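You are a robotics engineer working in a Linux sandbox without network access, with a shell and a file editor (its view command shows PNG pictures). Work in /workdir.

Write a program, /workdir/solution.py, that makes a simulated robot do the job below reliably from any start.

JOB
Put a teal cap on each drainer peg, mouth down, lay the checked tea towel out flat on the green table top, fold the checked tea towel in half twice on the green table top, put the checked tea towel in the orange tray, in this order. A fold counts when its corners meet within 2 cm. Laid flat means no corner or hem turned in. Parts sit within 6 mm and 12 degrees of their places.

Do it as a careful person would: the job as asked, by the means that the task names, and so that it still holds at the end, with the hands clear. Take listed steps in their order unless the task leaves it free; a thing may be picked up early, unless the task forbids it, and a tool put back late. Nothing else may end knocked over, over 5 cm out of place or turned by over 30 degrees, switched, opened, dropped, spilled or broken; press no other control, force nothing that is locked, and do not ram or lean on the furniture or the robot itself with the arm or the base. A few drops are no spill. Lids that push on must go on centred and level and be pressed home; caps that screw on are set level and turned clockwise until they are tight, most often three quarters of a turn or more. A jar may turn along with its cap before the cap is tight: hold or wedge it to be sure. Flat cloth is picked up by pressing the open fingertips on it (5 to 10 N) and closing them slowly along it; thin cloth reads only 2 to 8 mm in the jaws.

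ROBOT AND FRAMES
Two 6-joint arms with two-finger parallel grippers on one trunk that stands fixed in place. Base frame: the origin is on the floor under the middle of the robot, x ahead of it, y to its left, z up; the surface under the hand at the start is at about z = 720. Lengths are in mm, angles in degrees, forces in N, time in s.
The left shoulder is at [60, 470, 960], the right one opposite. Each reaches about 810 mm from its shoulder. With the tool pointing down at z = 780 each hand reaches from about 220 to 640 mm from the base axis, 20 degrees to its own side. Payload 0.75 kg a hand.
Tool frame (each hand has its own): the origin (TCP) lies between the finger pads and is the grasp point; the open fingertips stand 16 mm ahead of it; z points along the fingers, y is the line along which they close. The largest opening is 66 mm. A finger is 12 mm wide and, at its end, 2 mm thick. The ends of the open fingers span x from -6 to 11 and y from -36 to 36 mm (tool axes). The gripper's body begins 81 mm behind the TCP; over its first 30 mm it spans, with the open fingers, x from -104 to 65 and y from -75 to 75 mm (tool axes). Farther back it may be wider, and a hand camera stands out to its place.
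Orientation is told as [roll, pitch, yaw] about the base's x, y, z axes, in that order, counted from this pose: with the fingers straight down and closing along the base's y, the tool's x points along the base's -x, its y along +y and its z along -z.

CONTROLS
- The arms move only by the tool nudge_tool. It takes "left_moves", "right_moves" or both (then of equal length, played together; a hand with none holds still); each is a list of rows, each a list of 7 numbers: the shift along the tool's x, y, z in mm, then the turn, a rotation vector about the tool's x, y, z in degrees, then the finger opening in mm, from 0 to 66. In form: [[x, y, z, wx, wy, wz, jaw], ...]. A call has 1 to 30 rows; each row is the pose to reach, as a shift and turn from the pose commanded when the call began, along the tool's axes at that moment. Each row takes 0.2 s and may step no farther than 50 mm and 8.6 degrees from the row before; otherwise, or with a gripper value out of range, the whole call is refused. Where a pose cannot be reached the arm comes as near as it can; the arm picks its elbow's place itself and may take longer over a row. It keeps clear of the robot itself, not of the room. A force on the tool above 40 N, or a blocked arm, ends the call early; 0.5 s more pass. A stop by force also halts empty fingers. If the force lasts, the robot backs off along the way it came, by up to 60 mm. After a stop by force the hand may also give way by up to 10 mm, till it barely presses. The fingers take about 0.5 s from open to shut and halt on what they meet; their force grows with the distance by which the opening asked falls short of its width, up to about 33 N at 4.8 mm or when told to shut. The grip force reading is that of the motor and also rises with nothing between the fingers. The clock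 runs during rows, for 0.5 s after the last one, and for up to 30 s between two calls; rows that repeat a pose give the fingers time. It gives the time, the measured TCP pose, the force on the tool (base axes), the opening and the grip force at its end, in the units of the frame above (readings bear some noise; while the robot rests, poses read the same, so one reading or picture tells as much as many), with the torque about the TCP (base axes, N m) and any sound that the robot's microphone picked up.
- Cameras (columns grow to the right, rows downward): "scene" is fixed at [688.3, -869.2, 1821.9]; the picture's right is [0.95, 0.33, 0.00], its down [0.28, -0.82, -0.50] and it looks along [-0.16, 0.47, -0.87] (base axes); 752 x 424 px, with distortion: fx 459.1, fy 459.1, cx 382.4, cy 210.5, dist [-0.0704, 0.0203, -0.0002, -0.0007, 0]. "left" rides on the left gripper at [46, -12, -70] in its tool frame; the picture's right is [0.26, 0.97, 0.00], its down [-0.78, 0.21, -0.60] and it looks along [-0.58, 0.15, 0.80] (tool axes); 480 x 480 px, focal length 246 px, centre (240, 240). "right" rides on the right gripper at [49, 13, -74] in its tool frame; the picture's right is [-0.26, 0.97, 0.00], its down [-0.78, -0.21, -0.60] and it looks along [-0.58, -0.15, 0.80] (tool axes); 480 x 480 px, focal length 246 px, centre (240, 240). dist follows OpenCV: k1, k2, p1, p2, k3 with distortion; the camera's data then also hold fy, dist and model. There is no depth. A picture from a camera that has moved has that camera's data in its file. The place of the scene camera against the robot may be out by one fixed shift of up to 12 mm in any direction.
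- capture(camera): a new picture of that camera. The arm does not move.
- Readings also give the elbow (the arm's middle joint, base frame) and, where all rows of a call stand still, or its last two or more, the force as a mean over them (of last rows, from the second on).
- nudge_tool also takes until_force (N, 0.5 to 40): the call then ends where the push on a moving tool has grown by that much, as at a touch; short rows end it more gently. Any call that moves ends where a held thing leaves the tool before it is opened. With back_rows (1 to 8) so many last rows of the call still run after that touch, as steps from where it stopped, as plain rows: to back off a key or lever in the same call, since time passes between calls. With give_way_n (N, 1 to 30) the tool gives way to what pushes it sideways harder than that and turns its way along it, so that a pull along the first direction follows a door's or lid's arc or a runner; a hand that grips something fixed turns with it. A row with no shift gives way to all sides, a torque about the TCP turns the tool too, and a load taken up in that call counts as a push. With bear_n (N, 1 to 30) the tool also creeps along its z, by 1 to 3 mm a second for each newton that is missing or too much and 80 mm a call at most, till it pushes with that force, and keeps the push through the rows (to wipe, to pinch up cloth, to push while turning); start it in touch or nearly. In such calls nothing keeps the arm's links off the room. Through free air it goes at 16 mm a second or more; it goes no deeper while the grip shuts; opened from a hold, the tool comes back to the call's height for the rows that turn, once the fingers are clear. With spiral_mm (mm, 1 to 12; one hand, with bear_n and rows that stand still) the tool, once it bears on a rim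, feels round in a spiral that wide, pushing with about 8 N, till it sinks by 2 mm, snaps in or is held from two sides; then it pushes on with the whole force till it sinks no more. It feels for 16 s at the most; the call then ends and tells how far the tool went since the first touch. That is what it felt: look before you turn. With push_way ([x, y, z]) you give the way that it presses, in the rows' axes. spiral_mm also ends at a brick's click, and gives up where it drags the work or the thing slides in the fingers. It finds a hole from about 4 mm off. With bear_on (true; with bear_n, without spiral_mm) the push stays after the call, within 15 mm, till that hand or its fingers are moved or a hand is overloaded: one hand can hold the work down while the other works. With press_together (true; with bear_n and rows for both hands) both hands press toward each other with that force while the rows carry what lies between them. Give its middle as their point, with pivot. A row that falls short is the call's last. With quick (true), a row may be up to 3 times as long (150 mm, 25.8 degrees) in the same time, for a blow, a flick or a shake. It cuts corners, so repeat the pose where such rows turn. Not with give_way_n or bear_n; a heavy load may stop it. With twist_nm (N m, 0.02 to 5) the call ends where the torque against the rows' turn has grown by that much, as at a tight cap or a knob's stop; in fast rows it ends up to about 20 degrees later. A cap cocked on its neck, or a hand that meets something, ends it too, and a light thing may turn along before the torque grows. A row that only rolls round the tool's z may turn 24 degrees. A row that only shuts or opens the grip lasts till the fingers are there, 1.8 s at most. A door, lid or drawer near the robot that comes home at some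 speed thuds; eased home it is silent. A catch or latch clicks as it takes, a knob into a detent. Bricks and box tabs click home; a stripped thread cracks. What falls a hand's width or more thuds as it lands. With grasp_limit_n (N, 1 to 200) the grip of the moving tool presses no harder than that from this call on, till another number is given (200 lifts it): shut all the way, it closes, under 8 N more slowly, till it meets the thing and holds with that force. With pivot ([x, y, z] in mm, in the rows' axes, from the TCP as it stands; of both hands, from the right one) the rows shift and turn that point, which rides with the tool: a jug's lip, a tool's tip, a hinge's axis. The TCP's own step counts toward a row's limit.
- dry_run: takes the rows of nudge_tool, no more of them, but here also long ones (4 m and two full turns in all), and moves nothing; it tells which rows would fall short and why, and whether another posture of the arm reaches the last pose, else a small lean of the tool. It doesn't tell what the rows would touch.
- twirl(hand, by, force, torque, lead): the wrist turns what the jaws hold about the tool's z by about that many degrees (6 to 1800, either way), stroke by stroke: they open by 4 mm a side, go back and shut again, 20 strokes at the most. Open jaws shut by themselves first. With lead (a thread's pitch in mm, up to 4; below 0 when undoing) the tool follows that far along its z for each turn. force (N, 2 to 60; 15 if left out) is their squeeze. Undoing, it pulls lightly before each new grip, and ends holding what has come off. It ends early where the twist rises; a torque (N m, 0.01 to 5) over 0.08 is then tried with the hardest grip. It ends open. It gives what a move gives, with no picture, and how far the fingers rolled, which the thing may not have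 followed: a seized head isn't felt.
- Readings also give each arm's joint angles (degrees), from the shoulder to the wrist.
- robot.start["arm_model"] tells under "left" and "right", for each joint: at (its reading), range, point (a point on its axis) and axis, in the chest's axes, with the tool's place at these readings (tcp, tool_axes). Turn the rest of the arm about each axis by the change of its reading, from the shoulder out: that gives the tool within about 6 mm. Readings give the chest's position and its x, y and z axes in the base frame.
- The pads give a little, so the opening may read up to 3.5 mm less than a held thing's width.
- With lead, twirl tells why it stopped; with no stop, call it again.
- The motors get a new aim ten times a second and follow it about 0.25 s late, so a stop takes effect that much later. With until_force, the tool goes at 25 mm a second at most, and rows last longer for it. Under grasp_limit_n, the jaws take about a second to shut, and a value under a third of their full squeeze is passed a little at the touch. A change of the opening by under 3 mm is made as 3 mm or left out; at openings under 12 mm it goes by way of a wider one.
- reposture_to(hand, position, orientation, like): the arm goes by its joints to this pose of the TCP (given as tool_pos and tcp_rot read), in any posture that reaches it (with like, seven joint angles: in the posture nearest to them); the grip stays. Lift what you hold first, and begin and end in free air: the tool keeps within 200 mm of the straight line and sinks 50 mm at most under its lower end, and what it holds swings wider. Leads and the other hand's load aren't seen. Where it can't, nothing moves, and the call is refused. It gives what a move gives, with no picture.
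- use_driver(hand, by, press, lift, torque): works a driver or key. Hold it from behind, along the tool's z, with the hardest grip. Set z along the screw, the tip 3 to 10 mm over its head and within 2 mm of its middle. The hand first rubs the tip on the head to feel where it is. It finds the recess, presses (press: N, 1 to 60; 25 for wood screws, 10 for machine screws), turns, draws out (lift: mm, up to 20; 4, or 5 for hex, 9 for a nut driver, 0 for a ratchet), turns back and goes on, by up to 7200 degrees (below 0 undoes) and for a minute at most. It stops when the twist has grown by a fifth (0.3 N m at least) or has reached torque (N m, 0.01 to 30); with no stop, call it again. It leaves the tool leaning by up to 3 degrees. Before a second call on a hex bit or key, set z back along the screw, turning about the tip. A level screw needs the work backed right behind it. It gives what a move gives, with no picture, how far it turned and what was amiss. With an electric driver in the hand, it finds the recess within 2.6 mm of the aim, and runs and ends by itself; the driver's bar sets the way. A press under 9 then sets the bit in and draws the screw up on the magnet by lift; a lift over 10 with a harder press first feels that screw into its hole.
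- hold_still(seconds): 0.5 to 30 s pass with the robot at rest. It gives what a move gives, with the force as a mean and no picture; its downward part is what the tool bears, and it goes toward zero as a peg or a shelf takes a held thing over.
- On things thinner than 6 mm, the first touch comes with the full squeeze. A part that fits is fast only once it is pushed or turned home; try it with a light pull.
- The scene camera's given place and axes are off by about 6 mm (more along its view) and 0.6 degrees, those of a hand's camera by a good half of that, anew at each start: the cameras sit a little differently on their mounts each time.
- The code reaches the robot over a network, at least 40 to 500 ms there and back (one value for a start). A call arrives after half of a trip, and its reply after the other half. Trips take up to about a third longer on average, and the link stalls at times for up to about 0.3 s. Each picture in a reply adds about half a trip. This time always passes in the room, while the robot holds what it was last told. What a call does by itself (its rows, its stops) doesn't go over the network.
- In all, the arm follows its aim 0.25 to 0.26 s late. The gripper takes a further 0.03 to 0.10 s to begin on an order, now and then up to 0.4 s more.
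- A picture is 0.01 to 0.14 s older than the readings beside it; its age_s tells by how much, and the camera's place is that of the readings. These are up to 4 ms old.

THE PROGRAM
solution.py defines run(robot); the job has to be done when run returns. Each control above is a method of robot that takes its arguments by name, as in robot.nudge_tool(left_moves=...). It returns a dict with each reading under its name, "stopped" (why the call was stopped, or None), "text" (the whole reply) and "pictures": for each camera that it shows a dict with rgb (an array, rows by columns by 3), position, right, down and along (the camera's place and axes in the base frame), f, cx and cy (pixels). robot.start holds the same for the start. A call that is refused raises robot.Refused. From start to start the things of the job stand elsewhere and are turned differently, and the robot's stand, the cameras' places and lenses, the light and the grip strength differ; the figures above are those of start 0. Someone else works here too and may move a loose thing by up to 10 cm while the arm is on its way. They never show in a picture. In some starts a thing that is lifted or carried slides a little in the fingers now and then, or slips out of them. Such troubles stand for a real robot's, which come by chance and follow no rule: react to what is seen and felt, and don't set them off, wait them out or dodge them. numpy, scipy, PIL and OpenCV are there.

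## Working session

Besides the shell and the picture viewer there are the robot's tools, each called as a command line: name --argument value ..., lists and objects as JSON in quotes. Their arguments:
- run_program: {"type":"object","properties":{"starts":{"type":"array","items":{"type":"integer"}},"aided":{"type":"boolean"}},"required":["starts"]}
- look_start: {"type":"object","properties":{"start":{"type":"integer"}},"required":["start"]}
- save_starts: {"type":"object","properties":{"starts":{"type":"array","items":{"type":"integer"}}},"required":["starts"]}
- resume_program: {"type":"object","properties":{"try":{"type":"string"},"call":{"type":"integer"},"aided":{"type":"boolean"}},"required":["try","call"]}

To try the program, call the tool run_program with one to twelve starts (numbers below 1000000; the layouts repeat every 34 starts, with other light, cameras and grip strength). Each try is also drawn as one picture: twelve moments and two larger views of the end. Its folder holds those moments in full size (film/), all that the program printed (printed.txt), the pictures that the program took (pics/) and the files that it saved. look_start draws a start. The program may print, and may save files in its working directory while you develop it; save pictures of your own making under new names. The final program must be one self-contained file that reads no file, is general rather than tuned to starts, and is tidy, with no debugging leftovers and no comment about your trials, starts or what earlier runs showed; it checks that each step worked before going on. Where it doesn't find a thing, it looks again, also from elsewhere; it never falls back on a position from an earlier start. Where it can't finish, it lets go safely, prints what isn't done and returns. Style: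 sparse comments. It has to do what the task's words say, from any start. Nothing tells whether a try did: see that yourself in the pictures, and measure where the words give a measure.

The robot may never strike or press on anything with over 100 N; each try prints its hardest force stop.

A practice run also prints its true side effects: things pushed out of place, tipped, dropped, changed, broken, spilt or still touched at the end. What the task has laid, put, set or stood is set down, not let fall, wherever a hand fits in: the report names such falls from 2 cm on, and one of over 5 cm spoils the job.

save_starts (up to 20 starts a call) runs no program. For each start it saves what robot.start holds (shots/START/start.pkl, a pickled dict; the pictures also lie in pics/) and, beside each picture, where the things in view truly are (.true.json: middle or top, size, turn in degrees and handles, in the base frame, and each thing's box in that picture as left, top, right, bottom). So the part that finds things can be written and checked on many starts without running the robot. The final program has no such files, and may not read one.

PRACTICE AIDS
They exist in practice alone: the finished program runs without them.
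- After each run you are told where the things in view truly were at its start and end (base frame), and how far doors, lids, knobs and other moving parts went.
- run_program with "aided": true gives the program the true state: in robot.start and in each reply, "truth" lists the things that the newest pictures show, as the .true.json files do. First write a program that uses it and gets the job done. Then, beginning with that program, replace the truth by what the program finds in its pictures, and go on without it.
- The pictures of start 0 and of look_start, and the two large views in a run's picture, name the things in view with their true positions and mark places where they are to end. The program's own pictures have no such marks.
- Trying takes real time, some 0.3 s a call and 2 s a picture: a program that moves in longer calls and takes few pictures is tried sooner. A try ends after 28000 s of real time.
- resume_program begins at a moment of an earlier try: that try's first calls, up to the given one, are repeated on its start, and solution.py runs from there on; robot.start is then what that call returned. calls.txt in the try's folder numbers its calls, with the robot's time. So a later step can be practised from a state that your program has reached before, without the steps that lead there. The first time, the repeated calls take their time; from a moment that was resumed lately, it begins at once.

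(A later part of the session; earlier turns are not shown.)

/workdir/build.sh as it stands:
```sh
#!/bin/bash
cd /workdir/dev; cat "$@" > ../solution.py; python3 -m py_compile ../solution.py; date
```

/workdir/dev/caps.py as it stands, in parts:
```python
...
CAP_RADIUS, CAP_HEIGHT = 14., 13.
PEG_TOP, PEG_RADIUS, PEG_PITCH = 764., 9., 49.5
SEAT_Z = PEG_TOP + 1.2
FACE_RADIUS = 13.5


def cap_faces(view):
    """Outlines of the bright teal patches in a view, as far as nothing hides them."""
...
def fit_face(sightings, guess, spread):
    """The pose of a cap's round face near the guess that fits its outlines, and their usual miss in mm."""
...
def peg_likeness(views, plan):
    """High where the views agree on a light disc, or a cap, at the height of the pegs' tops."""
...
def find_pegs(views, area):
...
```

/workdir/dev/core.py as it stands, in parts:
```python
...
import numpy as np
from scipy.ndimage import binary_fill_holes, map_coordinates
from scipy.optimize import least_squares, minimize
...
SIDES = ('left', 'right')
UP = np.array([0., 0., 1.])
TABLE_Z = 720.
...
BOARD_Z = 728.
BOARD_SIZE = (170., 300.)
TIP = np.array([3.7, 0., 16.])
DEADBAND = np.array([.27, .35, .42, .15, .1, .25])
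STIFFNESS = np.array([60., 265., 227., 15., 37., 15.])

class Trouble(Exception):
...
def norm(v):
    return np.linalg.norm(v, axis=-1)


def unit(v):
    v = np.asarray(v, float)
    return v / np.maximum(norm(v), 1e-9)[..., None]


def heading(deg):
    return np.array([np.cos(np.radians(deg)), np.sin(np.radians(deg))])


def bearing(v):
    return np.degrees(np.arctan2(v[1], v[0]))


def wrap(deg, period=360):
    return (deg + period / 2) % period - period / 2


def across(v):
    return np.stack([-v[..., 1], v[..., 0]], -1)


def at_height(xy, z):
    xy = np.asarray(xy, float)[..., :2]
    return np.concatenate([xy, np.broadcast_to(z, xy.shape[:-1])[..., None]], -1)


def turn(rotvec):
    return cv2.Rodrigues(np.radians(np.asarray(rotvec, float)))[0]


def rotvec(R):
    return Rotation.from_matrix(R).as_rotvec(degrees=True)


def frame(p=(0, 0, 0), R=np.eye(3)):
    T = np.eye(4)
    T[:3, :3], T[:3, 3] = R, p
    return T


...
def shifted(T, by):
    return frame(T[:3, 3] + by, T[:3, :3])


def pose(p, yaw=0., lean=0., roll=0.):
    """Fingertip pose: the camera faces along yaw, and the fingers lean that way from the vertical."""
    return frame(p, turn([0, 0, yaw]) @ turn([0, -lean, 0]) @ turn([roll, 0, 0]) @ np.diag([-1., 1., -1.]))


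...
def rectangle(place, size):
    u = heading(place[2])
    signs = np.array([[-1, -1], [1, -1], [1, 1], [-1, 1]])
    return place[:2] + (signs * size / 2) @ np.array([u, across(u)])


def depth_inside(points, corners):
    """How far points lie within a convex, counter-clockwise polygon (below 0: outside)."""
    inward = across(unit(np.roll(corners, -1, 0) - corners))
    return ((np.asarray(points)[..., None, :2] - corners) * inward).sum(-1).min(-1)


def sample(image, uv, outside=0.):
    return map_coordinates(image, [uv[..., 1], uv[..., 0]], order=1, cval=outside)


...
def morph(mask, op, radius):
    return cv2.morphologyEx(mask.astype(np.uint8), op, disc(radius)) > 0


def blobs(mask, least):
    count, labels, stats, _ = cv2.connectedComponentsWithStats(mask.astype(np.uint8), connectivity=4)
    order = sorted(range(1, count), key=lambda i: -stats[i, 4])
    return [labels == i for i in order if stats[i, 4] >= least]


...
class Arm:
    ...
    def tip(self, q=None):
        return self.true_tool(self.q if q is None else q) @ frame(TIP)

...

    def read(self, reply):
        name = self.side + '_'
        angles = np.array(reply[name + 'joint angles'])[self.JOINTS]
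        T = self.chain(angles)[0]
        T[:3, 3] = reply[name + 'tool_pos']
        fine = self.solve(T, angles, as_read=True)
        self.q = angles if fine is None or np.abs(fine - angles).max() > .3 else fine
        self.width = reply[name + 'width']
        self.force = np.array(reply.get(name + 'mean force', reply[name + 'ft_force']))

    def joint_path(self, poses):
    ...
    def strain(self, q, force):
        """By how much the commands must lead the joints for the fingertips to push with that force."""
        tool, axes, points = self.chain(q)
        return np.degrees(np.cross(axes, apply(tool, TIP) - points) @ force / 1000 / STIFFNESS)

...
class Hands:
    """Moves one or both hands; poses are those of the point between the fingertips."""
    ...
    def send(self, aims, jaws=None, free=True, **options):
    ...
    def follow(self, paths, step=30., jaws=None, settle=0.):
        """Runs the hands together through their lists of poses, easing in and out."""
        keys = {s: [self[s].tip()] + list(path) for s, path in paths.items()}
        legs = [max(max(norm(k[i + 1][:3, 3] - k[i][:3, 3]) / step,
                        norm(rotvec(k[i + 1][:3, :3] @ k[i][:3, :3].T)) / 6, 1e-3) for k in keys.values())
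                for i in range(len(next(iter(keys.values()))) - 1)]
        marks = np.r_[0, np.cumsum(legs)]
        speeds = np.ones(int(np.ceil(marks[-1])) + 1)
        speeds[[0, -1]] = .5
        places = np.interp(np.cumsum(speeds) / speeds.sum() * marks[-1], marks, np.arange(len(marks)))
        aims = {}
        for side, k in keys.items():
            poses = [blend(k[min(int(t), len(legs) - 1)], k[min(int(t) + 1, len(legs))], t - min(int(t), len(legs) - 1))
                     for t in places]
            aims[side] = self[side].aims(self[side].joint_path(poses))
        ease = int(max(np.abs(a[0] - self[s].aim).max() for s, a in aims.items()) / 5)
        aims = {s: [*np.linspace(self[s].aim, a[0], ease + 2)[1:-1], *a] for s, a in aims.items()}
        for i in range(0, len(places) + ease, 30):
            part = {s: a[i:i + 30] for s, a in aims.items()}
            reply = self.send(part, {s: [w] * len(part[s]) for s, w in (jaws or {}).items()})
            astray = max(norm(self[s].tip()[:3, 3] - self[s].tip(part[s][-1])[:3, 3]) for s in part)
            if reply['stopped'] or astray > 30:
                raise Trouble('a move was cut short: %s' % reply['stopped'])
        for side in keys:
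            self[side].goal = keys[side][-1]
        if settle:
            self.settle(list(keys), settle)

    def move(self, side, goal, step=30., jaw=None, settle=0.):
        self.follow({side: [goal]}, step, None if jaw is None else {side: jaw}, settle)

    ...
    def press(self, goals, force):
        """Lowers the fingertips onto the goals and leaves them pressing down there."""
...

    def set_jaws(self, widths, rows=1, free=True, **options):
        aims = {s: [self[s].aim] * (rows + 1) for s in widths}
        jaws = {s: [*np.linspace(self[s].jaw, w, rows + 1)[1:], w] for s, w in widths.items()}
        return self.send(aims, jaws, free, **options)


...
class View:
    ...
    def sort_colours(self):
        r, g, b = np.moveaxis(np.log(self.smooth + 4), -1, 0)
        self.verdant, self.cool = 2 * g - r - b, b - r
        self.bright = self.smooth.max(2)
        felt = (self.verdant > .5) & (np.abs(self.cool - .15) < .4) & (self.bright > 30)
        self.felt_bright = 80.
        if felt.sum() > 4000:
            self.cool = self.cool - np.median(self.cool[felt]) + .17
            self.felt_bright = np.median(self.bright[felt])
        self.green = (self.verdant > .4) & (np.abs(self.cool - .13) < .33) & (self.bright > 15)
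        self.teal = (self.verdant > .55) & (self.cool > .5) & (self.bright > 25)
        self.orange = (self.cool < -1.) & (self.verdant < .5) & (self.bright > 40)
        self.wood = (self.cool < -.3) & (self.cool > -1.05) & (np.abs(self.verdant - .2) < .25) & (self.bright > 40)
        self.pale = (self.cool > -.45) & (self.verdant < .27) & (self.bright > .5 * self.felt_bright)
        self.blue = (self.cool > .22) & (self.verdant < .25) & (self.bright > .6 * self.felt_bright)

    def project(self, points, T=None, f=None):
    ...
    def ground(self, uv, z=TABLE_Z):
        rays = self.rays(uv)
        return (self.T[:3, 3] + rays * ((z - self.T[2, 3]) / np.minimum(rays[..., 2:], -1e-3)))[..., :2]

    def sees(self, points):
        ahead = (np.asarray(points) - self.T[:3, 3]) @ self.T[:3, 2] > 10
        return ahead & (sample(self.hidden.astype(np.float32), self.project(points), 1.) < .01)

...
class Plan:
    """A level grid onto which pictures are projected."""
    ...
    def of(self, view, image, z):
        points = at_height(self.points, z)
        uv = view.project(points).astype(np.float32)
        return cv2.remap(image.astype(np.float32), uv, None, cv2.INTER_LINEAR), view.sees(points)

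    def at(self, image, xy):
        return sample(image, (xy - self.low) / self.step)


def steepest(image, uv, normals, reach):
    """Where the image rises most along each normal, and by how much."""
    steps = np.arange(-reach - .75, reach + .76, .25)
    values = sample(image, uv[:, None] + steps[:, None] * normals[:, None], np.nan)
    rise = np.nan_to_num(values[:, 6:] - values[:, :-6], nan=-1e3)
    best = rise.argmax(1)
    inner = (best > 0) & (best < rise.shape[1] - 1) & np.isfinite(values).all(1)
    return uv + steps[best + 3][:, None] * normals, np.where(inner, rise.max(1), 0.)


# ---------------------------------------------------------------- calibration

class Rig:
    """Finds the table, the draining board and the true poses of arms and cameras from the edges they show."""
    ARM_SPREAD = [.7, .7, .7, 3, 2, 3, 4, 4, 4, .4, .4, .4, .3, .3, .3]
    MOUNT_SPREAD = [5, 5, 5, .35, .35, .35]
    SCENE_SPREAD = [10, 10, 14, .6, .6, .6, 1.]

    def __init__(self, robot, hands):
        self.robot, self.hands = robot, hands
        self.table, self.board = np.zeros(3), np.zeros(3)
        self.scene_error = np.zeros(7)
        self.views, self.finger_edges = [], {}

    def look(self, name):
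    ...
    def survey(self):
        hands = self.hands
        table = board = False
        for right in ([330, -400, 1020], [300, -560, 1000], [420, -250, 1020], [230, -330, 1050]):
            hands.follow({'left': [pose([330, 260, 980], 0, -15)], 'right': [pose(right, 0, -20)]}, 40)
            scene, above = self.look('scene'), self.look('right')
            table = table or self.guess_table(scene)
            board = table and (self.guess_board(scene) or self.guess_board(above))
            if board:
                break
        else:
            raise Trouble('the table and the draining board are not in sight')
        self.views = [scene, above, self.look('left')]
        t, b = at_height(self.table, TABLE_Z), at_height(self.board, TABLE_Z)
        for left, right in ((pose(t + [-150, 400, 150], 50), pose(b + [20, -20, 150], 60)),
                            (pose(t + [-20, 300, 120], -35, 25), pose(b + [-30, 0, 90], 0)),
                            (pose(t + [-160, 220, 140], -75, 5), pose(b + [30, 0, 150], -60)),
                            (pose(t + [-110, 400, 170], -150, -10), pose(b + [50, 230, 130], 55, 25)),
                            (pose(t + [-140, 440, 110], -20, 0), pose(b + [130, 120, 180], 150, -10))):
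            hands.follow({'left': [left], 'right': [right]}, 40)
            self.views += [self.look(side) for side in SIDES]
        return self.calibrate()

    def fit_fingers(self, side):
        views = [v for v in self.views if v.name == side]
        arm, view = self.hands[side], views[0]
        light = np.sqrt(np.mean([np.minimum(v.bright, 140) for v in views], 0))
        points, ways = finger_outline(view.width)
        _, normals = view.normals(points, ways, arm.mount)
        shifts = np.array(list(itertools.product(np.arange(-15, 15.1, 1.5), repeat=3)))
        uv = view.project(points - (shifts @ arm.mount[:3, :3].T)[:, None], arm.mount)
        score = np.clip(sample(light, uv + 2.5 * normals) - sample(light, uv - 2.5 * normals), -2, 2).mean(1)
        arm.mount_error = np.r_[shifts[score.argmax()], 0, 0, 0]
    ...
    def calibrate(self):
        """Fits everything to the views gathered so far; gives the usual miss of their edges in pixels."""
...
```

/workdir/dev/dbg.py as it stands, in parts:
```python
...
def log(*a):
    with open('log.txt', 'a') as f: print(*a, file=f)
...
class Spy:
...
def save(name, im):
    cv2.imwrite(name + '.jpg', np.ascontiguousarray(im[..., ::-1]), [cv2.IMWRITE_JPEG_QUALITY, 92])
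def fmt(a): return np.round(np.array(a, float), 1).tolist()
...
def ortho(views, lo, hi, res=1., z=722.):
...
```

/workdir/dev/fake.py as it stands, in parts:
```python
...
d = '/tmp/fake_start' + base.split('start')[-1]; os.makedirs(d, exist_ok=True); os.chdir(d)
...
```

View /workdir/v/m.png

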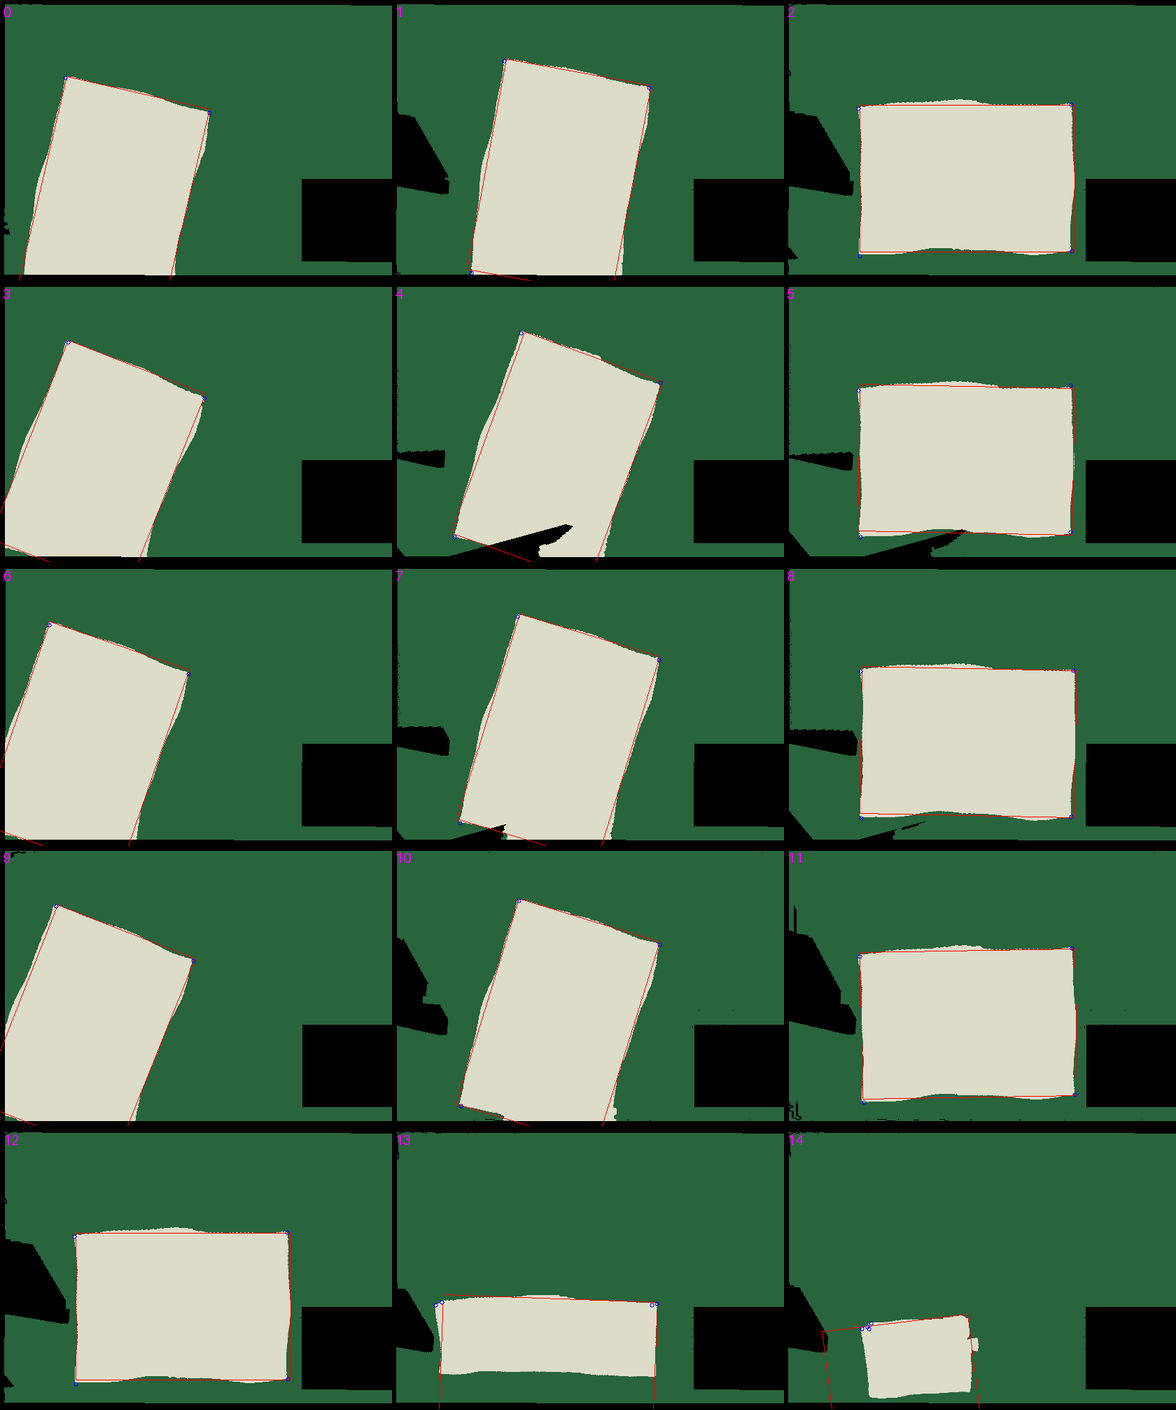

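```bash
cd /workdir && python3 - <<'E'
s=open('dev/core.py').read()
s=s.replace("ease = int(max(np.abs(a[0] - self[s].aim).max() for s, a in aims.items()) / 5)","ease = int(max(norm(self[s].tip(a[0])[:3, 3] - self[s].tip(self[s].aim)[:3, 3]) for s, a in aims.items()) / 36)")
s=s.replace("(self.verdant < .27) &","(np.abs(self.verdant) < .27) &")
s=s.replace('''    def read(self, reply):''','''    def eased(self, T, axis=None):
        """Leans the fingers away from the shoulder, about the axis if one is given, as far as the reach asks."""
        about = np.cross(unit(at_height(T[:3, 3] - self.shoulder, 0)), UP)
        if axis is not None:
            about = axis * np.sign(axis @ about)
        for tilt in range(41):
            R = turn(about * tilt) @ T[:3, :3]
            if norm(T[:3, 3] - 216 * R[:, 2] - self.shoulder) < 570:
                break
        return frame(T[:3, 3], R)

    def read(self, reply):''')
s=s.replace('''    def set_jaws(self''','''    def drag(self, paths, force):
        aims = {s: [q + self[s].strain(q, -force * UP) for q in self[s].aims(self[s].joint_path(path + path[-1:]))]
                for s, path in paths.items()}
        for i in range(0, len(next(iter(aims.values()))), 30):
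            if self.send({s: a[i:i + 30] for s, a in aims.items()}, free=False)['stopped']:
                break

    def rise(self, sides, by):
        self.follow({s: [shifted(self[s].tip(), by * UP)] for s in sides}, 15)

    def park(self, *sides):
        self.follow({s: [pose([330, 420 if s == 'left' else -420, 900])] for s in sides}, 40, {s: 66 for s in sides})

    def set_jaws(self''')
s=s.replace('''    def at(self, image, xy):
        return sample(image, (xy - self.low) / self.step)
''','''    def at(self, image, xy):
        return sample(image, (xy - self.low) / self.step)

    def vote(self, views, verdict, z):
        """The verdict (1, -1, or 0 for none) on each point, led by the view that shows it sharpest."""
        votes = 0.
        for view in views:
            value, seen = self.of(view, verdict(view), z)
            rays = at_height(self.points, z) - view.T[:3, 3]
            votes = votes + seen * value * (view.f[0] * rays[..., 2] / norm(rays) ** 2) ** 6
        return np.sign(votes) * (np.abs(votes) > 1e-6)

    def fit(self, verdicts, size):
        """Centre and angle of the rectangle of that size whose verdicts add up to most."""
        verdicts = verdicts.astype(np.float32)
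        middle, steps = np.median(self.points[verdicts > 0], 0), np.arange(-420, 420, 3.)

        def best_at(angle):
            u = heading(angle)
            grid = middle + steps[None, :, None] * u + steps[:, None, None] * across(u)
            sums = cv2.boxFilter(self.at(verdicts, grid), -1, tuple(int(s / 6) * 2 + 1 for s in size), normalize=False)
            return sums.max(), *grid.reshape(-1, 2)[sums.argmax()], angle

        rough = max(map(best_at, range(-90, 90, 4)))[3]
        return np.array(max(map(best_at, rough + np.arange(-3, 3.1, .5)))[1:])
''')
open('dev/core.py','w').write(s)
E
cat >> dev/caps.py <<'E'


class Caps:
    LOOKOUTS = [([30, 0, 140], 0, -20), ([0, 110, 150], -50, -10), ([0, -110, 150], 50, -10),
                ([20, 0, 290], 0, -25), ([150, 0, 250], 0, -5), ([30, 250, 250], 0, -20)]

    def __init__(self, hands, rig):
        self.hands, self.rig, self.arm = hands, rig, hands['right']
        self.pegs = None

    def locate_pegs(self):
        views = [v for v in self.rig.views if v.name == 'right']
        for offset, yaw, lean in self.LOOKOUTS:
            self.pegs, likeness = find_pegs(views, rectangle(self.rig.board, BOARD_SIZE))
            if np.min(likeness) > .25:
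                return
            views.append(self.look_from(offset, yaw, lean))
        raise Trouble('the pegs are not in sight')

    def follow_pegs(self, view, free):
        """Shifts the row to where this view shows its free pegs; False if it does not show them."""
        plan = Plan(self.pegs, 25, .5)
        likeness = peg_likeness([view], plan)
        pegs = self.pegs[free]
        pegs = pegs[view.sees(at_height(pegs, PEG_TOP))]
        shifts = np.array(list(itertools.product(np.arange(-4, 4.1, .25), repeat=2)))
        score = plan.at(likeness, pegs + shifts[:, None]).sum(1) / max(len(pegs), 1)
        if score.max() > .2:
            self.pegs = self.pegs + .7 * shifts[score.argmax()]
        return score.max() > .2

    def look_from(self, offset, yaw, lean):
        self.hands.move('right', pose(at_height(self.rig.board, TABLE_Z) + offset, yaw, lean), 40, 66)
        return self.rig.look('right')

    def floor(self, xy):
        drainer = np.r_[self.pegs[2], bearing(self.pegs[4] - self.pegs[0])]
        for place, size, z in ((drainer, DRAINER_SIZE, DRAINER_Z), (self.rig.board, BOARD_SIZE, BOARD_Z),
                               (self.rig.tray, TRAY_SIZE, TRAY_Z)):
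            if depth_inside(xy, rectangle(place, size)) > 0:
                return z
        return TABLE_Z

    def caps_in(self, view):
        """The pegs that bear a cap in this view, and the top faces of the other caps."""
        capped, loose = set(), []
        for edge in cap_faces(view):
            def lying(z):
                return fit_face([(view, edge)], frame(at_height(view.ground(edge.mean(0), z), z)), LEVEL)

            seated, seated_miss = lying(SEAT_Z)
            face, miss = lying(self.floor(view.ground(edge.mean(0), BOARD_Z + CAP_HEIGHT)) + CAP_HEIGHT)
            gaps = norm(self.pegs - seated[:2, 3])
            if gaps.min() < 5.5 and seated_miss < min(miss, 1.2):
                capped.add(int(gaps.argmin()))
            elif miss < 1.5:
                loose.append(face[:3, 3])
        return capped, loose

    def take_stock(self):
        capped, loose = set(), []
        for lookout in self.LOOKOUTS:
            more, others = self.caps_in(self.look_from(*lookout))
            capped |= more
            loose += [c for c in others if all(norm(c - known) > 15 for known in loose)]
            if len(capped) + len(loose) >= len(self.pegs):
                break
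        return [i for i in range(len(self.pegs)) if i not in capped], loose

    def roomy_yaw(self, cap, others):
        """The way to close on a cap that keeps the open fingers farthest from everything else."""
        def room(yaw):
            fingers = cap[:2] + np.outer([-24, 24], heading(yaw + 90))
            clear = [norm(fingers - p[:2]).min() - CAP_RADIUS for p in [*others, *self.pegs] if norm(p[:2] - cap[:2]) > 15]
            step = max(self.floor(p + d) for p in fingers for d in rectangle(np.zeros(3), (12, 12))) > cap[2] - 12
            return min(*clear, 15) - 20 * step - abs(yaw) / 30
        return max(range(-90, 91, 10), key=room)

    def pick(self, cap, others):
        for height in (45, 45, 45):
            yaw = self.roomy_yaw(cap, others)
            self.hands.move('right', pose(cap + height * UP, yaw), 30, 46)
            others = self.caps_in(self.rig.look('right'))[1]
            if not others:
                return False
            before, cap = cap, min(others, key=lambda c: norm(c - cap))
            if norm(cap - before) < 8:
                break
        else:
            return False
        self.hands.move('right', pose(cap + 6 * UP, yaw), 15, settle=1.2)
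        seen = self.caps_in(self.rig.look('right'))[1]
        if any(norm(c - cap) < 4 for c in seen):
            self.hands.move('right', pose(cap - 9.5 * UP, yaw), 8, settle=1.2)
            self.hands.set_jaws({'right': 0}, grasp_limit_n=15)
            if self.holding():
                return True
        self.let_go()
        return False

    def holding(self):
        return 21 < self.arm.width < 31

    def let_go(self):
        self.hands.set_jaws({'right': 42}, 3)
        self.hands.rise(['right'], 45)

    def held(self, view):
        """The face of the cap in the hand, in the fingertips' frame."""
        guess = self.arm.tip() @ frame([0, 0, -9.5], np.diag([-1., 1., -1.]))
        fits = [fit_face([(view, edge)], guess, IN_HAND) for edge in cap_faces(view)
                if norm(edge.mean(0) - view.project(guess[:3, 3])) < 45]
        face, miss = min(fits, key=lambda fit: fit[1], default=(None, np.inf))
        return np.linalg.inv(self.arm.tip()) @ face if miss < 1.5 else None

    def put(self, peg, free):
        lifted = self.arm.tip()
        lifted[2, 3] = PEG_TOP + 18
        self.hands.follow({'right': [lifted, pose([*self.pegs[peg] + [18, 0], PEG_TOP + 20])]}, 20)
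        for gap in (17, 17, .5):
            view = self.rig.look('right')
            grip = self.held(view) if self.holding() else None
            if grip is None:
                break
            self.follow_pegs(view, free)
            goal = frame([*self.pegs[peg], SEAT_Z + gap]) @ np.linalg.inv(grip)
            self.hands.move('right', goal, 8, settle=.8)
        self.let_go()

    def run(self):
        self.locate_pegs()
        for _ in range(16):
            free, loose = self.take_stock()
            if not free:
                return
            if not loose:
                raise Trouble('no loose cap is in sight')
            cap = min(loose, key=lambda c: norm(c[:2] - self.pegs[free[0]]))
            if self.pick(cap, loose):
                self.put(free[0], free)
        raise Trouble('the caps do not stay on the pegs')
E
python3 - <<'E'
s=open('/workdir/dev/caps.py').read()
s=s.replace("FACE_RADIUS = 13.5\n","FACE_RADIUS = 13.5\nDRAINER_SIZE, DRAINER_Z = (260., 60.), 740.\nLEVEL, IN_HAND = np.array([20, 20, .01, .01, .01]), np.array([4, 1.5, 1.5, 1, 6])\n")
open('/workdir/dev/caps.py','w').write(s)
s=open('/workdir/dev/core.py').read()
s=s.replace("BOARD_SIZE = (170., 300.)\n","BOARD_SIZE = (170., 300.)\nTRAY_Z, TRAY_RIM = 724., 750.\nTRAY_SIZE = (300., 230.)\n")
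s=s.replace("        self.table, self.board = np.zeros(3), np.zeros(3)\n","        self.table, self.board, self.tray = np.zeros((3, 3))\n")
s=s.replace("""        return self.calibrate()
""","""        self.calibrate()
        self.locate_tray(self.views)

    def locate_tray(self, views):
        plan = Plan(self.outline(), 0, 2.)
        orange = plan.vote(views, lambda view: view.orange * 1. - view.green, TRAY_RIM)
        orange[depth_inside(plan.points, self.outline()) < 20] = 0
        if (orange > 0).sum() * plan.step ** 2 < .3 * np.prod(TRAY_SIZE):
            raise Trouble('the tray is not in sight')
        self.tray = plan.fit(orange, TRAY_SIZE)
""")
open('/workdir/dev/core.py','w').write(s)
E
cat > dev/cloth.py <<'E'


# ---------------------------------------------------------------- towel

TOWEL = np.array([460., 315.])
CLOTH_Z = 722.


class Cloth:
    """The towel's footprint on the table."""

    def __init__(self, views, rig, z=CLOTH_Z):
        self.plan = plan = Plan(rig.outline(), 10, 1.5)
        verdicts = plan.vote(views, lambda v: v.pale * 1. - (~v.pale & (v.bright > .3 * v.felt_bright)), z)
        checks = plan.vote(views, lambda v: v.blue * 2. - 1, z) > 0
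        self.known = (verdicts != 0) & (depth_inside(plan.points, rig.outline()) > 0)
        self.known &= depth_inside(plan.points, rectangle(rig.board, BOARD_SIZE)) < -4
        pale = morph(self.known & (verdicts > 0), cv2.MORPH_OPEN, 1)
        patches = [blob for blob in blobs(pale, 200) if checks[blob].mean() > .03]
        self.mask = np.zeros_like(pale)
        if patches:
            gaps = distance_transform_edt(~patches[0]) * plan.step
            self.mask = binary_fill_holes(np.any([blob for blob in patches if gaps[blob].min() < 90], 0))
        self.bare = self.known & ~self.mask
        self.points = plan.points[self.mask]
        self.area = len(self.points) * plan.step ** 2

    def fit(self, size):
        return self.plan.fit(self.mask * 1. - self.bare, size)

    def misfit(self, outline):
        """Area of the cloth clearly outside the outline and of the bare ground clearly inside it."""
        depth = depth_inside(self.plan.points, outline)
        return ((self.mask & (depth < -15)) | (self.bare & (depth > 15))).sum() * self.plan.step ** 2

    def change(self, earlier):
        lost = self.bare & morph(earlier.mask, cv2.MORPH_ERODE, 5)
        return lost.sum() * self.plan.step ** 2

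    def corners(self, angle):
        """The outermost points along the diagonals, in the order of rectangle(); NaN where one is not in plain view."""
        found = []
        for diagonal in rectangle(np.array([0, 0, angle]), (2, 2)):
            reach = self.points @ unit(diagonal)
            corner = self.points[reach > reach.max() - 1.5].mean(0)
            around = norm(self.plan.points - corner) < 9
            found.append(corner if self.known[around].mean() > .85 else [np.nan] * 2)
        return np.array(found)


class Towel:
    def __init__(self, hands, rig):
        self.hands, self.rig = hands, rig
        self.near = rig.outline()[:, 0].min()
        self.beside = rectangle(rig.board, BOARD_SIZE)[:, 1].max()
        self.middle = None

    def glance(self, z=CLOTH_Z):
        return Cloth([self.rig.look(name) for name in ('scene', *SIDES)], self.rig, z)

    def inspect(self, enough=lambda cloth: True):
        """Looks at the towel with both hands, from more places until the footprint is good enough."""
        views = []
        if self.middle is None:
            cloth = Cloth([self.rig.look('scene')], self.rig)
            self.middle = cloth.points.mean(0) if cloth.area else self.rig.table[:2] + [-100, 350]
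        for back, apart, z, yaw in ((60, 140, 900, 0), (0, 210, 930, 40), (110, 170, 1000, -30)):
            x, y = np.clip(self.middle[0] - back, 320, 480), np.clip(self.middle[1], -40, 400)
            spots = {'left': [x, y + apart, z], 'right': [x, min(y - apart, -60), z]}
            self.hands.follow({s: [self.hands[s].eased(pose(spots[s], yaw * k, -10))] for s, k in zip(SIDES, (-1, 1))},
                              40, {s: 66 for s in SIDES})
            views += [self.rig.look(name) for name in ('scene', *SIDES)]
            cloth = Cloth(views, self.rig)
            if cloth.area > 5000:
                self.middle = cloth.points.mean(0)
                if enough(cloth):
                    return cloth
        if cloth.area < 5000:
            raise Trouble('the towel is not in sight')
        return cloth

    def approach(self, cloth, goals, opening):
        """Brings the hands just over their goals; backs off if the towel no longer lies as it did."""
        self.hands.follow({s: [shifted(T, 80 * UP), shifted(T, 28 * UP)] for s, T in goals.items()},
                          jaws={s: opening for s in goals}, settle=1.5)
        if self.glance().change(cloth) < 1200:
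            return True
        self.hands.rise(goals, 70)
        return False

    def glide(self, cloth, paths):
        """Slides the towel under the closed fingertips."""
        starts = {s: path[0] for s, path in paths.items()}
        if self.approach(cloth, starts, 0):
            self.hands.press(starts, 4)
            self.hands.drag(paths, 4)
            self.hands.rise(paths, 70)

    def pull(self, cloth, place, goal):
        """Draws the towel toward the goal by its leading edge, as far as one hand reaches."""
        shift, u = goal - place[:2], heading(place[2])
        way = unit(shift)
        start = place[:2] + way * np.min((TOWEL / 2 - 25) / (np.abs([way @ u, way @ across(u)]) + 1e-6))
        line = start + np.linspace(0, 1, int(norm(shift) / 10) + 2)[:, None] * shift
        reach = {s: np.cumprod(norm(line - self.hands[s].shoulder[:2]) < 640).sum() for s in SIDES}
        side = max(SIDES, key=reach.get)
        if reach[side] < 2:
            raise Trouble('the towel is out of reach')
        self.hands.park(*(s for s in SIDES if s != side))
        yaw = -45 if side == 'left' else 45
        self.glide(cloth, {side: [self.hands[side].eased(pose(at_height(p, CLOTH_Z), yaw)) for p in line[:reach[side]]]})
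        self.middle = place[:2] + line[reach[side] - 1] - start

    def swivel(self, cloth, place, goal):
        """Turns the towel crosswise to the robot with two fingertips that draw it taut between them."""
        paths = {s: [] for s in SIDES}
        for t in np.linspace(0, 1, 30):
            angle = -90 + (1 - t) * wrap(place[2] + 45, 180) + (1 - t) * 45
            u, centre = heading(angle), place[:2] + t * t * (goal - place[:2])
            for side, k in zip(SIDES, (-1, 1)):
                spot = centre + k * (1 + .03 * t) * (95 * u - 110 * across(u))
                paths[side].append(self.hands[side].eased(pose(at_height(spot, CLOTH_Z), angle + 40, 0, 15 * k)))
        self.glide(cloth, paths)
        self.middle = goal

    def lay_flat(self):
        goal = np.array([self.near + 200, self.beside + 260])
        for _ in range(9):
            cloth = self.inspect()
            place = cloth.fit(TOWEL)
            if abs(wrap(place[2] + 90, 180)) < 15 and norm(place[:2] - goal) < 45:
                return
            if place[1] > goal[1] + 55:
                self.pull(cloth, place, np.array([max(goal[0] + 15, place[0]), goal[1] + 30]))
            else:
                self.swivel(cloth, place, goal)
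        raise Trouble('the towel does not come to lie flat')

    def grip(self, side, spot, yaw, z=CLOTH_Z):
        T = pose(at_height(spot, z), yaw)
        return self.hands[side].eased(T, T[:3, 1])

    def pinch(self, grips, force):
        for _ in range(3):
            self.hands.press(grips, force)
            rows = int(max(self.hands[s].width for s in grips) / 5) + 1
            if not self.hands.set_jaws({s: 0 for s in grips}, rows, free=False, grasp_limit_n=200)['stopped']:
                break
            for side in grips:
                self.hands[side].jaw = min(self.hands[side].width, 66)
        for side in grips:
            self.hands[side].jaw = 0
        return self.holding(grips)

    def holding(self, sides):
        return all(self.hands[s].width > 1 for s in sides)

    def unpinch(self, grips, opening):
        """Spreads the gathered cloth again and lifts the hands off it."""
        self.hands.press(grips, 4)
        self.hands.set_jaws({s: opening for s in grips}, 8, free=False)
        self.hands.rise(grips, 70)

    def drape(self, holds, end, way, length, tilt, opening, floor=TABLE_Z, clear=40):
        """Lowers the hanging cloth while moving along the way, so that it trails and lies down with its fold at the end."""
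        def at(side, back, height, tilt):
            offset, yaw = holds[side]
            R = turn(at_height(across(way), 0) * tilt) @ pose([0, 0, 0], yaw)[:3, :3]
            return self.hands[side].eased(frame(at_height(end + offset - back * way, floor + height), R), at_height(way, 0))

        self.hands.follow({s: [at(s, length + 55, length + clear, 0)] for s in holds}, 20)
        slope = (length + 35, length - 5, 0), (length - 35, length - 45, 0), (20, 35, tilt), (0, 14, tilt)
        self.hands.follow({s: [at(s, *spot) for spot in slope] for s in holds}, 15)
        jaws = [*np.linspace(0, opening, 9)[1:], opening]
        paths = {s: [at(s, -w / 2, 14 + w / 2 * np.sin(np.radians(tilt)), tilt) for w in jaws] for s in holds}
        self.hands.send({s: self.hands[s].aims(self.hands[s].joint_path(p)) for s, p in paths.items()},
                        {s: jaws for s in holds})
        self.hands.follow({s: [at(s, -opening / 2 - 10, 80, tilt / 2)] for s in holds}, 15)
        self.middle = end - way * length / 2

    def outline(self, size):
        """The footprint and its corners: near right, far right, far left, near left."""
        def corners(cloth):
            return cloth.corners(wrap(cloth.fit(size)[2], 90))

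        cloth = self.inspect(lambda cloth: np.isfinite(corners(cloth)).all())
        return cloth, corners(cloth)

    def fold_lengthwise(self):
        """Pinches both ends of the long middle line, lifts, and lays the two hanging halves down together."""
        for _ in range(4):
            cloth, corners = self.outline(TOWEL)
            right, left = corners[:2].mean(0), corners[2:].mean(0)
            v = unit(left - right)
            grips = {'right': self.grip('right', right + 22 * v, bearing(v)),
                     'left': self.grip('left', left - 22 * v, bearing(v) - 180)}
            if not self.approach(cloth, grips, 44):
                continue
            if not self.pinch(grips, 7):
                self.unpinch(grips, 44)
                continue
            self.hands.follow({s: [shifted(T, 190 * UP)] for s, T in grips.items()}, 15)
            half = np.array([0, norm(left - right) / 2 - 20.5])
            self.drape({'left': (half, -90), 'right': (-half, 90)}, np.array([330., self.beside + 300]), heading(180), 150, 25, 44)
            return
        raise Trouble('the towel cannot be pinched')

    def fold_across(self):
        for _ in range(4):
            cloth, corners = self.outline(TOWEL * [1, .5])
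            v = unit(corners[2] - corners[1])
            spot = corners[1:3].mean(0) + 72 * across(v) - 2 * v
            grips = {'left': self.grip('left', spot, bearing(v) - 90, CLOTH_Z + 1)}
            self.hands.move('right', self.hands['right'].eased(pose([*corners[1] + [-70, -50], 860], 0, -10)), 40)
            if not self.approach(cloth, grips, 56):
                continue
            if self.pinch(grips, 15):
                self.hands.move('left', shifted(grips['left'], 55 * UP), 15)
                drawn = Cloth([self.rig.look('right')], self.rig).corners(bearing(v) - 90)[1] - corners[1]
                if drawn @ v > 22:
                    self.hands.follow({'left': [shifted(grips['left'], 262 * UP)]}, 15)
                    self.hands.park('right')
                    self.drape({'left': (np.zeros(2), 0)}, np.array([355., 15.]), heading(-90), 215, 0, 40, clear=50)
                    return
            self.unpinch(grips, 56)
        raise Trouble('both layers of the towel cannot be pinched')

    def put_in_tray(self):
        for _ in range(4):
            cloth, corners = self.outline(TOWEL / 2)
            u = unit(corners[1] - corners[0] + corners[2] - corners[3])
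            spot = corners[:2].mean(0) + 20 * across(u)
            grips = {'right': self.grip('right', spot, bearing(u), CLOTH_Z + 2)}
            self.hands.park('left')
            if not self.approach(cloth, grips, 60):
                continue
            if not self.pinch(grips, 7):
                self.unpinch(grips, 60)
                continue
            self.hands.move('right', shifted(grips['right'], 286 * UP), 15)
            way = heading(wrap(self.rig.tray[2] + 90, 180) - 90)
            self.drape({'right': (np.zeros(2), bearing(way) + 90)}, self.rig.tray[:2] + 80 * way, way, 215, 15, 30, clear=75)
            self.hands.move('right', pose([*self.rig.tray[:2] - [120, 0], 930], 0, -5), 40, 66)
            self.rig.look('right')
            return
        raise Trouble('the folded towel cannot be pinched')
E
cat > dev/main.py <<'E'


def run(robot):
    hands = Hands(robot)
    rig = Rig(robot, hands)
    rig.survey()
    hands.park('left')
    Caps(hands, rig).run()
    towel = Towel(hands, rig)
    towel.lay_flat()
    towel.fold_lengthwise()
    towel.fold_across()
    towel.put_in_tray()
    hands.park(*SIDES)
E
sed -i 's/from scipy.ndimage import binary_fill_holes, map_coordinates/from scipy.ndimage import binary_fill_holes, distance_transform_edt, map_coordinates/' dev/core.py
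cat > dev/dbg2.py <<'E'

SPY = []
def ri(a): return np.round(np.array(a, float)).astype(int).tolist() if np.isfinite(np.array(a, float)).all() else str(np.round(a))
def truth_line(kind):
    s = SPY[0]
    if not s.truth: return ''
    if kind == 'caps':
        return [ri(t['centre']) + ([t['tilt']] if t.get('tilt') else []) for t in s.truth if 'bottle' in t['name']]
    t = s.towel()
    if not t: return 'no towel'
    C = np.array(t['own_corners']); d = lambda a, b: int(round(norm(C[a] - C[b])))
    return '%s open %.2f top %d pairs %s' % (ri(C), t['lies_open'], t['top_z'], [d(0, 3), d(1, 2), d(0, 1), d(3, 2), d(0, 2), d(1, 3)])
def trace(cls, name, show=lambda s, a, r: ''):
    f = getattr(cls, name)
    def g(self, *a, **k):
        r = f(self, *a, **k)
        msg = show(self, a, r)
        if msg is not None: log(SPY[0].n, name, msg)
        return r
    setattr(cls, name, g)
def show_inspect(s, a, r):
    return 'area %d %s' % (r.area / 100, truth_line('towel'))
old_cloth = Cloth.__init__
def new_cloth(self, views, rig, *a, **k):
    old_cloth(self, views, rig, *a, **k); self.views = views
Cloth.__init__ = new_cloth
def snap_cloth(s, a, r):
    lo, hi = np.array([200., -330]), np.array([740., 480])
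    if r.points[:, 1].mean() < -250: lo[1], hi[1] = -700, 110
    save('c%03d' % SPY[0].n, ortho(r.views, lo, hi, 1.4))
    return show_inspect(s, a, r)
exec(open('/workdir/dev/traces.py').read())
real_run = run
@guarded
def run(robot):
    SPY.append(Spy(robot)); real_run(SPY[0]); log('END', SPY[0].t, truth_line('towel'))
E
cat > dev/traces.py <<'E'
trace(Rig, 'locate_tray', lambda s, a, r: fmt(s.tray - s.table))
trace(Caps, 'take_stock', lambda s, a, r: (r[0], len(r[1]), truth_line('caps')) if len(r[0]) in (0, ) or len(r[0]) != len(r[1]) else None)
trace(Caps, 'pick', lambda s, a, r: None if r else (r, s.arm.width, truth_line('caps')))
trace(Caps, 'held', lambda s, a, r: (s.arm.width, r if r is None else fmt(r[:3, 3]) + fmt(rotvec(r[:3, :3] @ np.diag([-1., 1, -1]))[:2])))
trace(Towel, 'inspect', snap_cloth)
trace(Cloth, 'change', lambda s, a, r: r if r > 100 else None)
trace(Cloth, 'corners', lambda s, a, r: ri(r) if len(s.views) == 1 else None)
trace(Towel, 'outline', lambda s, a, r: ri(r[1]))
trace(Towel, 'pinch', lambda s, a, r: [(s.hands[k].width, fmt(s.hands[k].tip()[:3, 3] - T[:3, 3])) for k, T in a[0].items()])
E
cat > b.sh <<'E'
#!/bin/bash
cd /workdir; ./build.sh core.py caps.py cloth.py main.py dbg.py dbg2.py "$@" && python3 -c "
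import ast;ast.parse(open('/workdir/solution.py').read())" && python3 -m pyflakes solution.py 2>/dev/null | grep -v "redefinition\|imported but" | head
E
chmod +x b.sh; ./b.sh; cat dev/fake.py
```

```text
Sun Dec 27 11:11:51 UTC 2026
# offline smoke test: replay try up to call N, then ideal kinematics with stale pictures.  usage: fake.py TRY N
import sys, os, runpy, numpy as np
base, N = sys.argv[1], int(sys.argv[2])
d = '/tmp/fake_start' + base.split('start')[-1]; os.makedirs(d, exist_ok=True); os.chdir(d)
os.system('rm -f *')
G = runpy.run_path('/workdir/solution.py')
R = G['load_rec']('/workdir/runs/%s/rec.pkl' % base)
class Fake:
    Refused = RuntimeError
    def __init__(s):
        s.old = R[:N + 1]; s.start = R[0][2]
        s.arms = {k: G['Arm'](k, s.start) for k in G['SIDES']}
        s.last = dict([r[2] for r in s.old if 'left_width' in r[2]][-1])
        for a in s.arms.values(): a.read(s.last)
    def capture(s, camera):
        return [r[2] for r in s.old if r[1].get('camera') == camera][-1]
    def hold_still(s, **k): return s.last
    def nudge_tool(s, **k):
        for side, a in s.arms.items():
            if side + '_moves' in k:
                T0 = a.chain(a.q)[0]; prev = np.zeros(6); assert len(k[side + '_moves']) <= 30
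                for r in k[side + '_moves']:
                    assert np.linalg.norm(np.array(r[:3]) - prev[:3]) <= 50 and 0 <= r[6] <= 66, r
                    assert np.linalg.norm(G['rotvec'](G['turn'](prev[3:6]).T @ G['turn'](r[3:6]))) <= 8.6, r
                    prev = np.array(r[:6]); a.q = a.solve(T0 @ G['nudged'](r), a.q, True)
                s.last[side + '_joint angles'] = np.insert(a.q, 2, 0); s.last[side + '_tool_pos'] = a.chain(a.q)[0][:3, 3]; s.last[side + '_width'] = max(r[6], 2.3)
        s.last['stopped'] = None; s.last['text'] = ''
        return dict(s.last)
G['run'](Fake())
os.system('cut -c1-520 log.txt | tail -%s' % (sys.argv[3] if len(sys.argv) > 3 else 8))
```

run_program --starts '[1,12]' --aided true

```text
start 1: the program ran to its end; ended at 663 s after 437 calls; force stops 5, the hardest at 47 N; side effects: none; picture: runs/019_start1/film.png
truly, at the start (base frame, mm): teal bottle cap middle [285.0, -468.0, 734.0], turned -90.0 degrees; teal bottle cap middle [275.0, -409.0, 734.0], turned -40.0 degrees; teal bottle cap middle [285.0, -350.0, 734.0], turned 10.0 degrees; teal bottle cap middle [275.0, -291.0, 734.0], turned 60.0 degrees; teal bottle cap middle [285.0, -232.0, 734.0], turned 110.0 degrees; checked tea towel middle [418.0, 239.0, 720.0], its own corners [[165.0, 168.0, 673.0], [573.0, 13.0, 722.0], [690.0, 307.0, 721.0], [254.0, 462.0, 721.0]], 100% lying open; orange tray top [563.0, -350.0, 724.0], turned 0.0 degrees; cap drainer middle [370.0, -350.0, 746.0], turned 0.0 degrees; draining board middle [328.0, -350.0, 724.0], turned 0.0 degrees; orange tray middle [563.0, -350.0, 735.0], turned 0.0 degrees; folded yellow t-shirt middle [421.0, -638.0, 751.0], turned -89.0 degrees; folded yellow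 t-shirt middle [419.0, -635.0, 730.0], turned -91.0 degrees
truly, at the end (base frame, mm): teal bottle cap middle [365.0, -450.0, 759.0], turned -40.0 degrees; teal bottle cap middle [398.0, -394.0, 756.0], turned -83.0 degrees; teal bottle cap middle [324.0, -426.0, 734.0], turned -162.0 degrees; teal bottle cap middle [274.0, -290.0, 734.0], turned 59.0 degrees; teal bottle cap middle [285.0, -231.0, 734.0], turned 109.0 degrees; checked tea towel middle [418.0, 239.0, 720.0], its own corners [[165.0, 168.0, 673.0], [573.0, 13.0, 722.0], [690.0, 307.0, 721.0], [254.0, 462.0, 721.0]], 100% lying open; orange tray top [571.0, -342.0, 724.0], turned 2.0 degrees; cap drainer middle [369.0, -351.0, 746.0], turned -1.0 degrees; draining board middle [327.0, -349.0, 724.0], turned 0.0 degrees; orange tray middle [571.0, -342.0, 735.0], turned 2.0 degrees; folded yellow t-shirt middle [419.0, -635.0, 730.0], turned -91.0 degrees; folded yellow t-shirt middle [421.0, -638.0, 751.0], turned -89.0 degrees

start 12: the program ran to its end; ended at 500 s after 322 calls; force stops 2, the hardest at 42 N; side effects: none; picture: runs/019_start12/film.png
truly, at the start (base frame, mm): teal bottle cap middle [335.0, -518.0, 734.0], turned -90.0 degrees; teal bottle cap middle [325.0, -459.0, 734.0], turned -40.0 degrees; teal bottle cap middle [335.0, -400.0, 734.0], turned 10.0 degrees; teal bottle cap middle [325.0, -341.0, 734.0], turned 60.0 degrees; teal bottle cap middle [335.0, -282.0, 734.0], turned 110.0 degrees; checked tea towel middle [426.0, 154.0, 718.0], its own corners [[233.0, 44.0, 637.0], [609.0, -48.0, 722.0], [684.0, 260.0, 721.0], [233.0, 351.0, 712.0]], 97% lying open; green table top top [548.0, -200.0, 720.0], turned -90.0 degrees; orange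 tray top [613.0, -400.0, 724.0], turned 0.0 degrees; draining board middle [378.0, -400.0, 724.0], turned 0.0 degrees; cap drainer middle [420.0, -400.0, 746.0], turned 0.0 degrees; orange tray middle [613.0, -400.0, 735.0], turned 0.0 degrees; folded yellow t-shirt middle [471.0, -688.0, 751.0], turned -89.0 degrees; folded yellow t-shirt middle [469.0, -685.0, 730.0], turned -91.0 degrees
truly, at the end (base frame, mm): teal bottle cap middle [492.0, -529.0, 734.0], turned -86.0 degrees; teal bottle cap middle [482.0, -556.0, 726.0], turned 67.0 degrees; teal bottle cap middle [481.0, -487.0, 734.0], turned 94.0 degrees; teal bottle cap middle [325.0, -341.0, 734.0], turned 60.0 degrees; teal bottle cap middle [335.0, -282.0, 734.0], turned 110.0 degrees; checked tea towel middle [426.0, 154.0, 718.0], its own corners [[233.0, 44.0, 637.0], [609.0, -48.0, 722.0], [684.0, 260.0, 721.0], [233.0, 351.0, 712.0]], 97% lying open; green table top top [548.0, -200.0, 720.0], turned -90.0 degrees; folded yellow t-shirt middle [471.0, -688.0, 751.0], turned -89.0 degrees; folded yellow t-shirt middle [469.0, -685.0, 730.0], turned -91.0 degrees; cap drainer middle [421.0, -400.0, 746.0], turned 0.0 degrees; draining board middle [378.0, -400.0, 724.0], turned 0.0 degrees; orange tray middle [616.0, -400.0, 735.0], turned 1.0 degrees
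```

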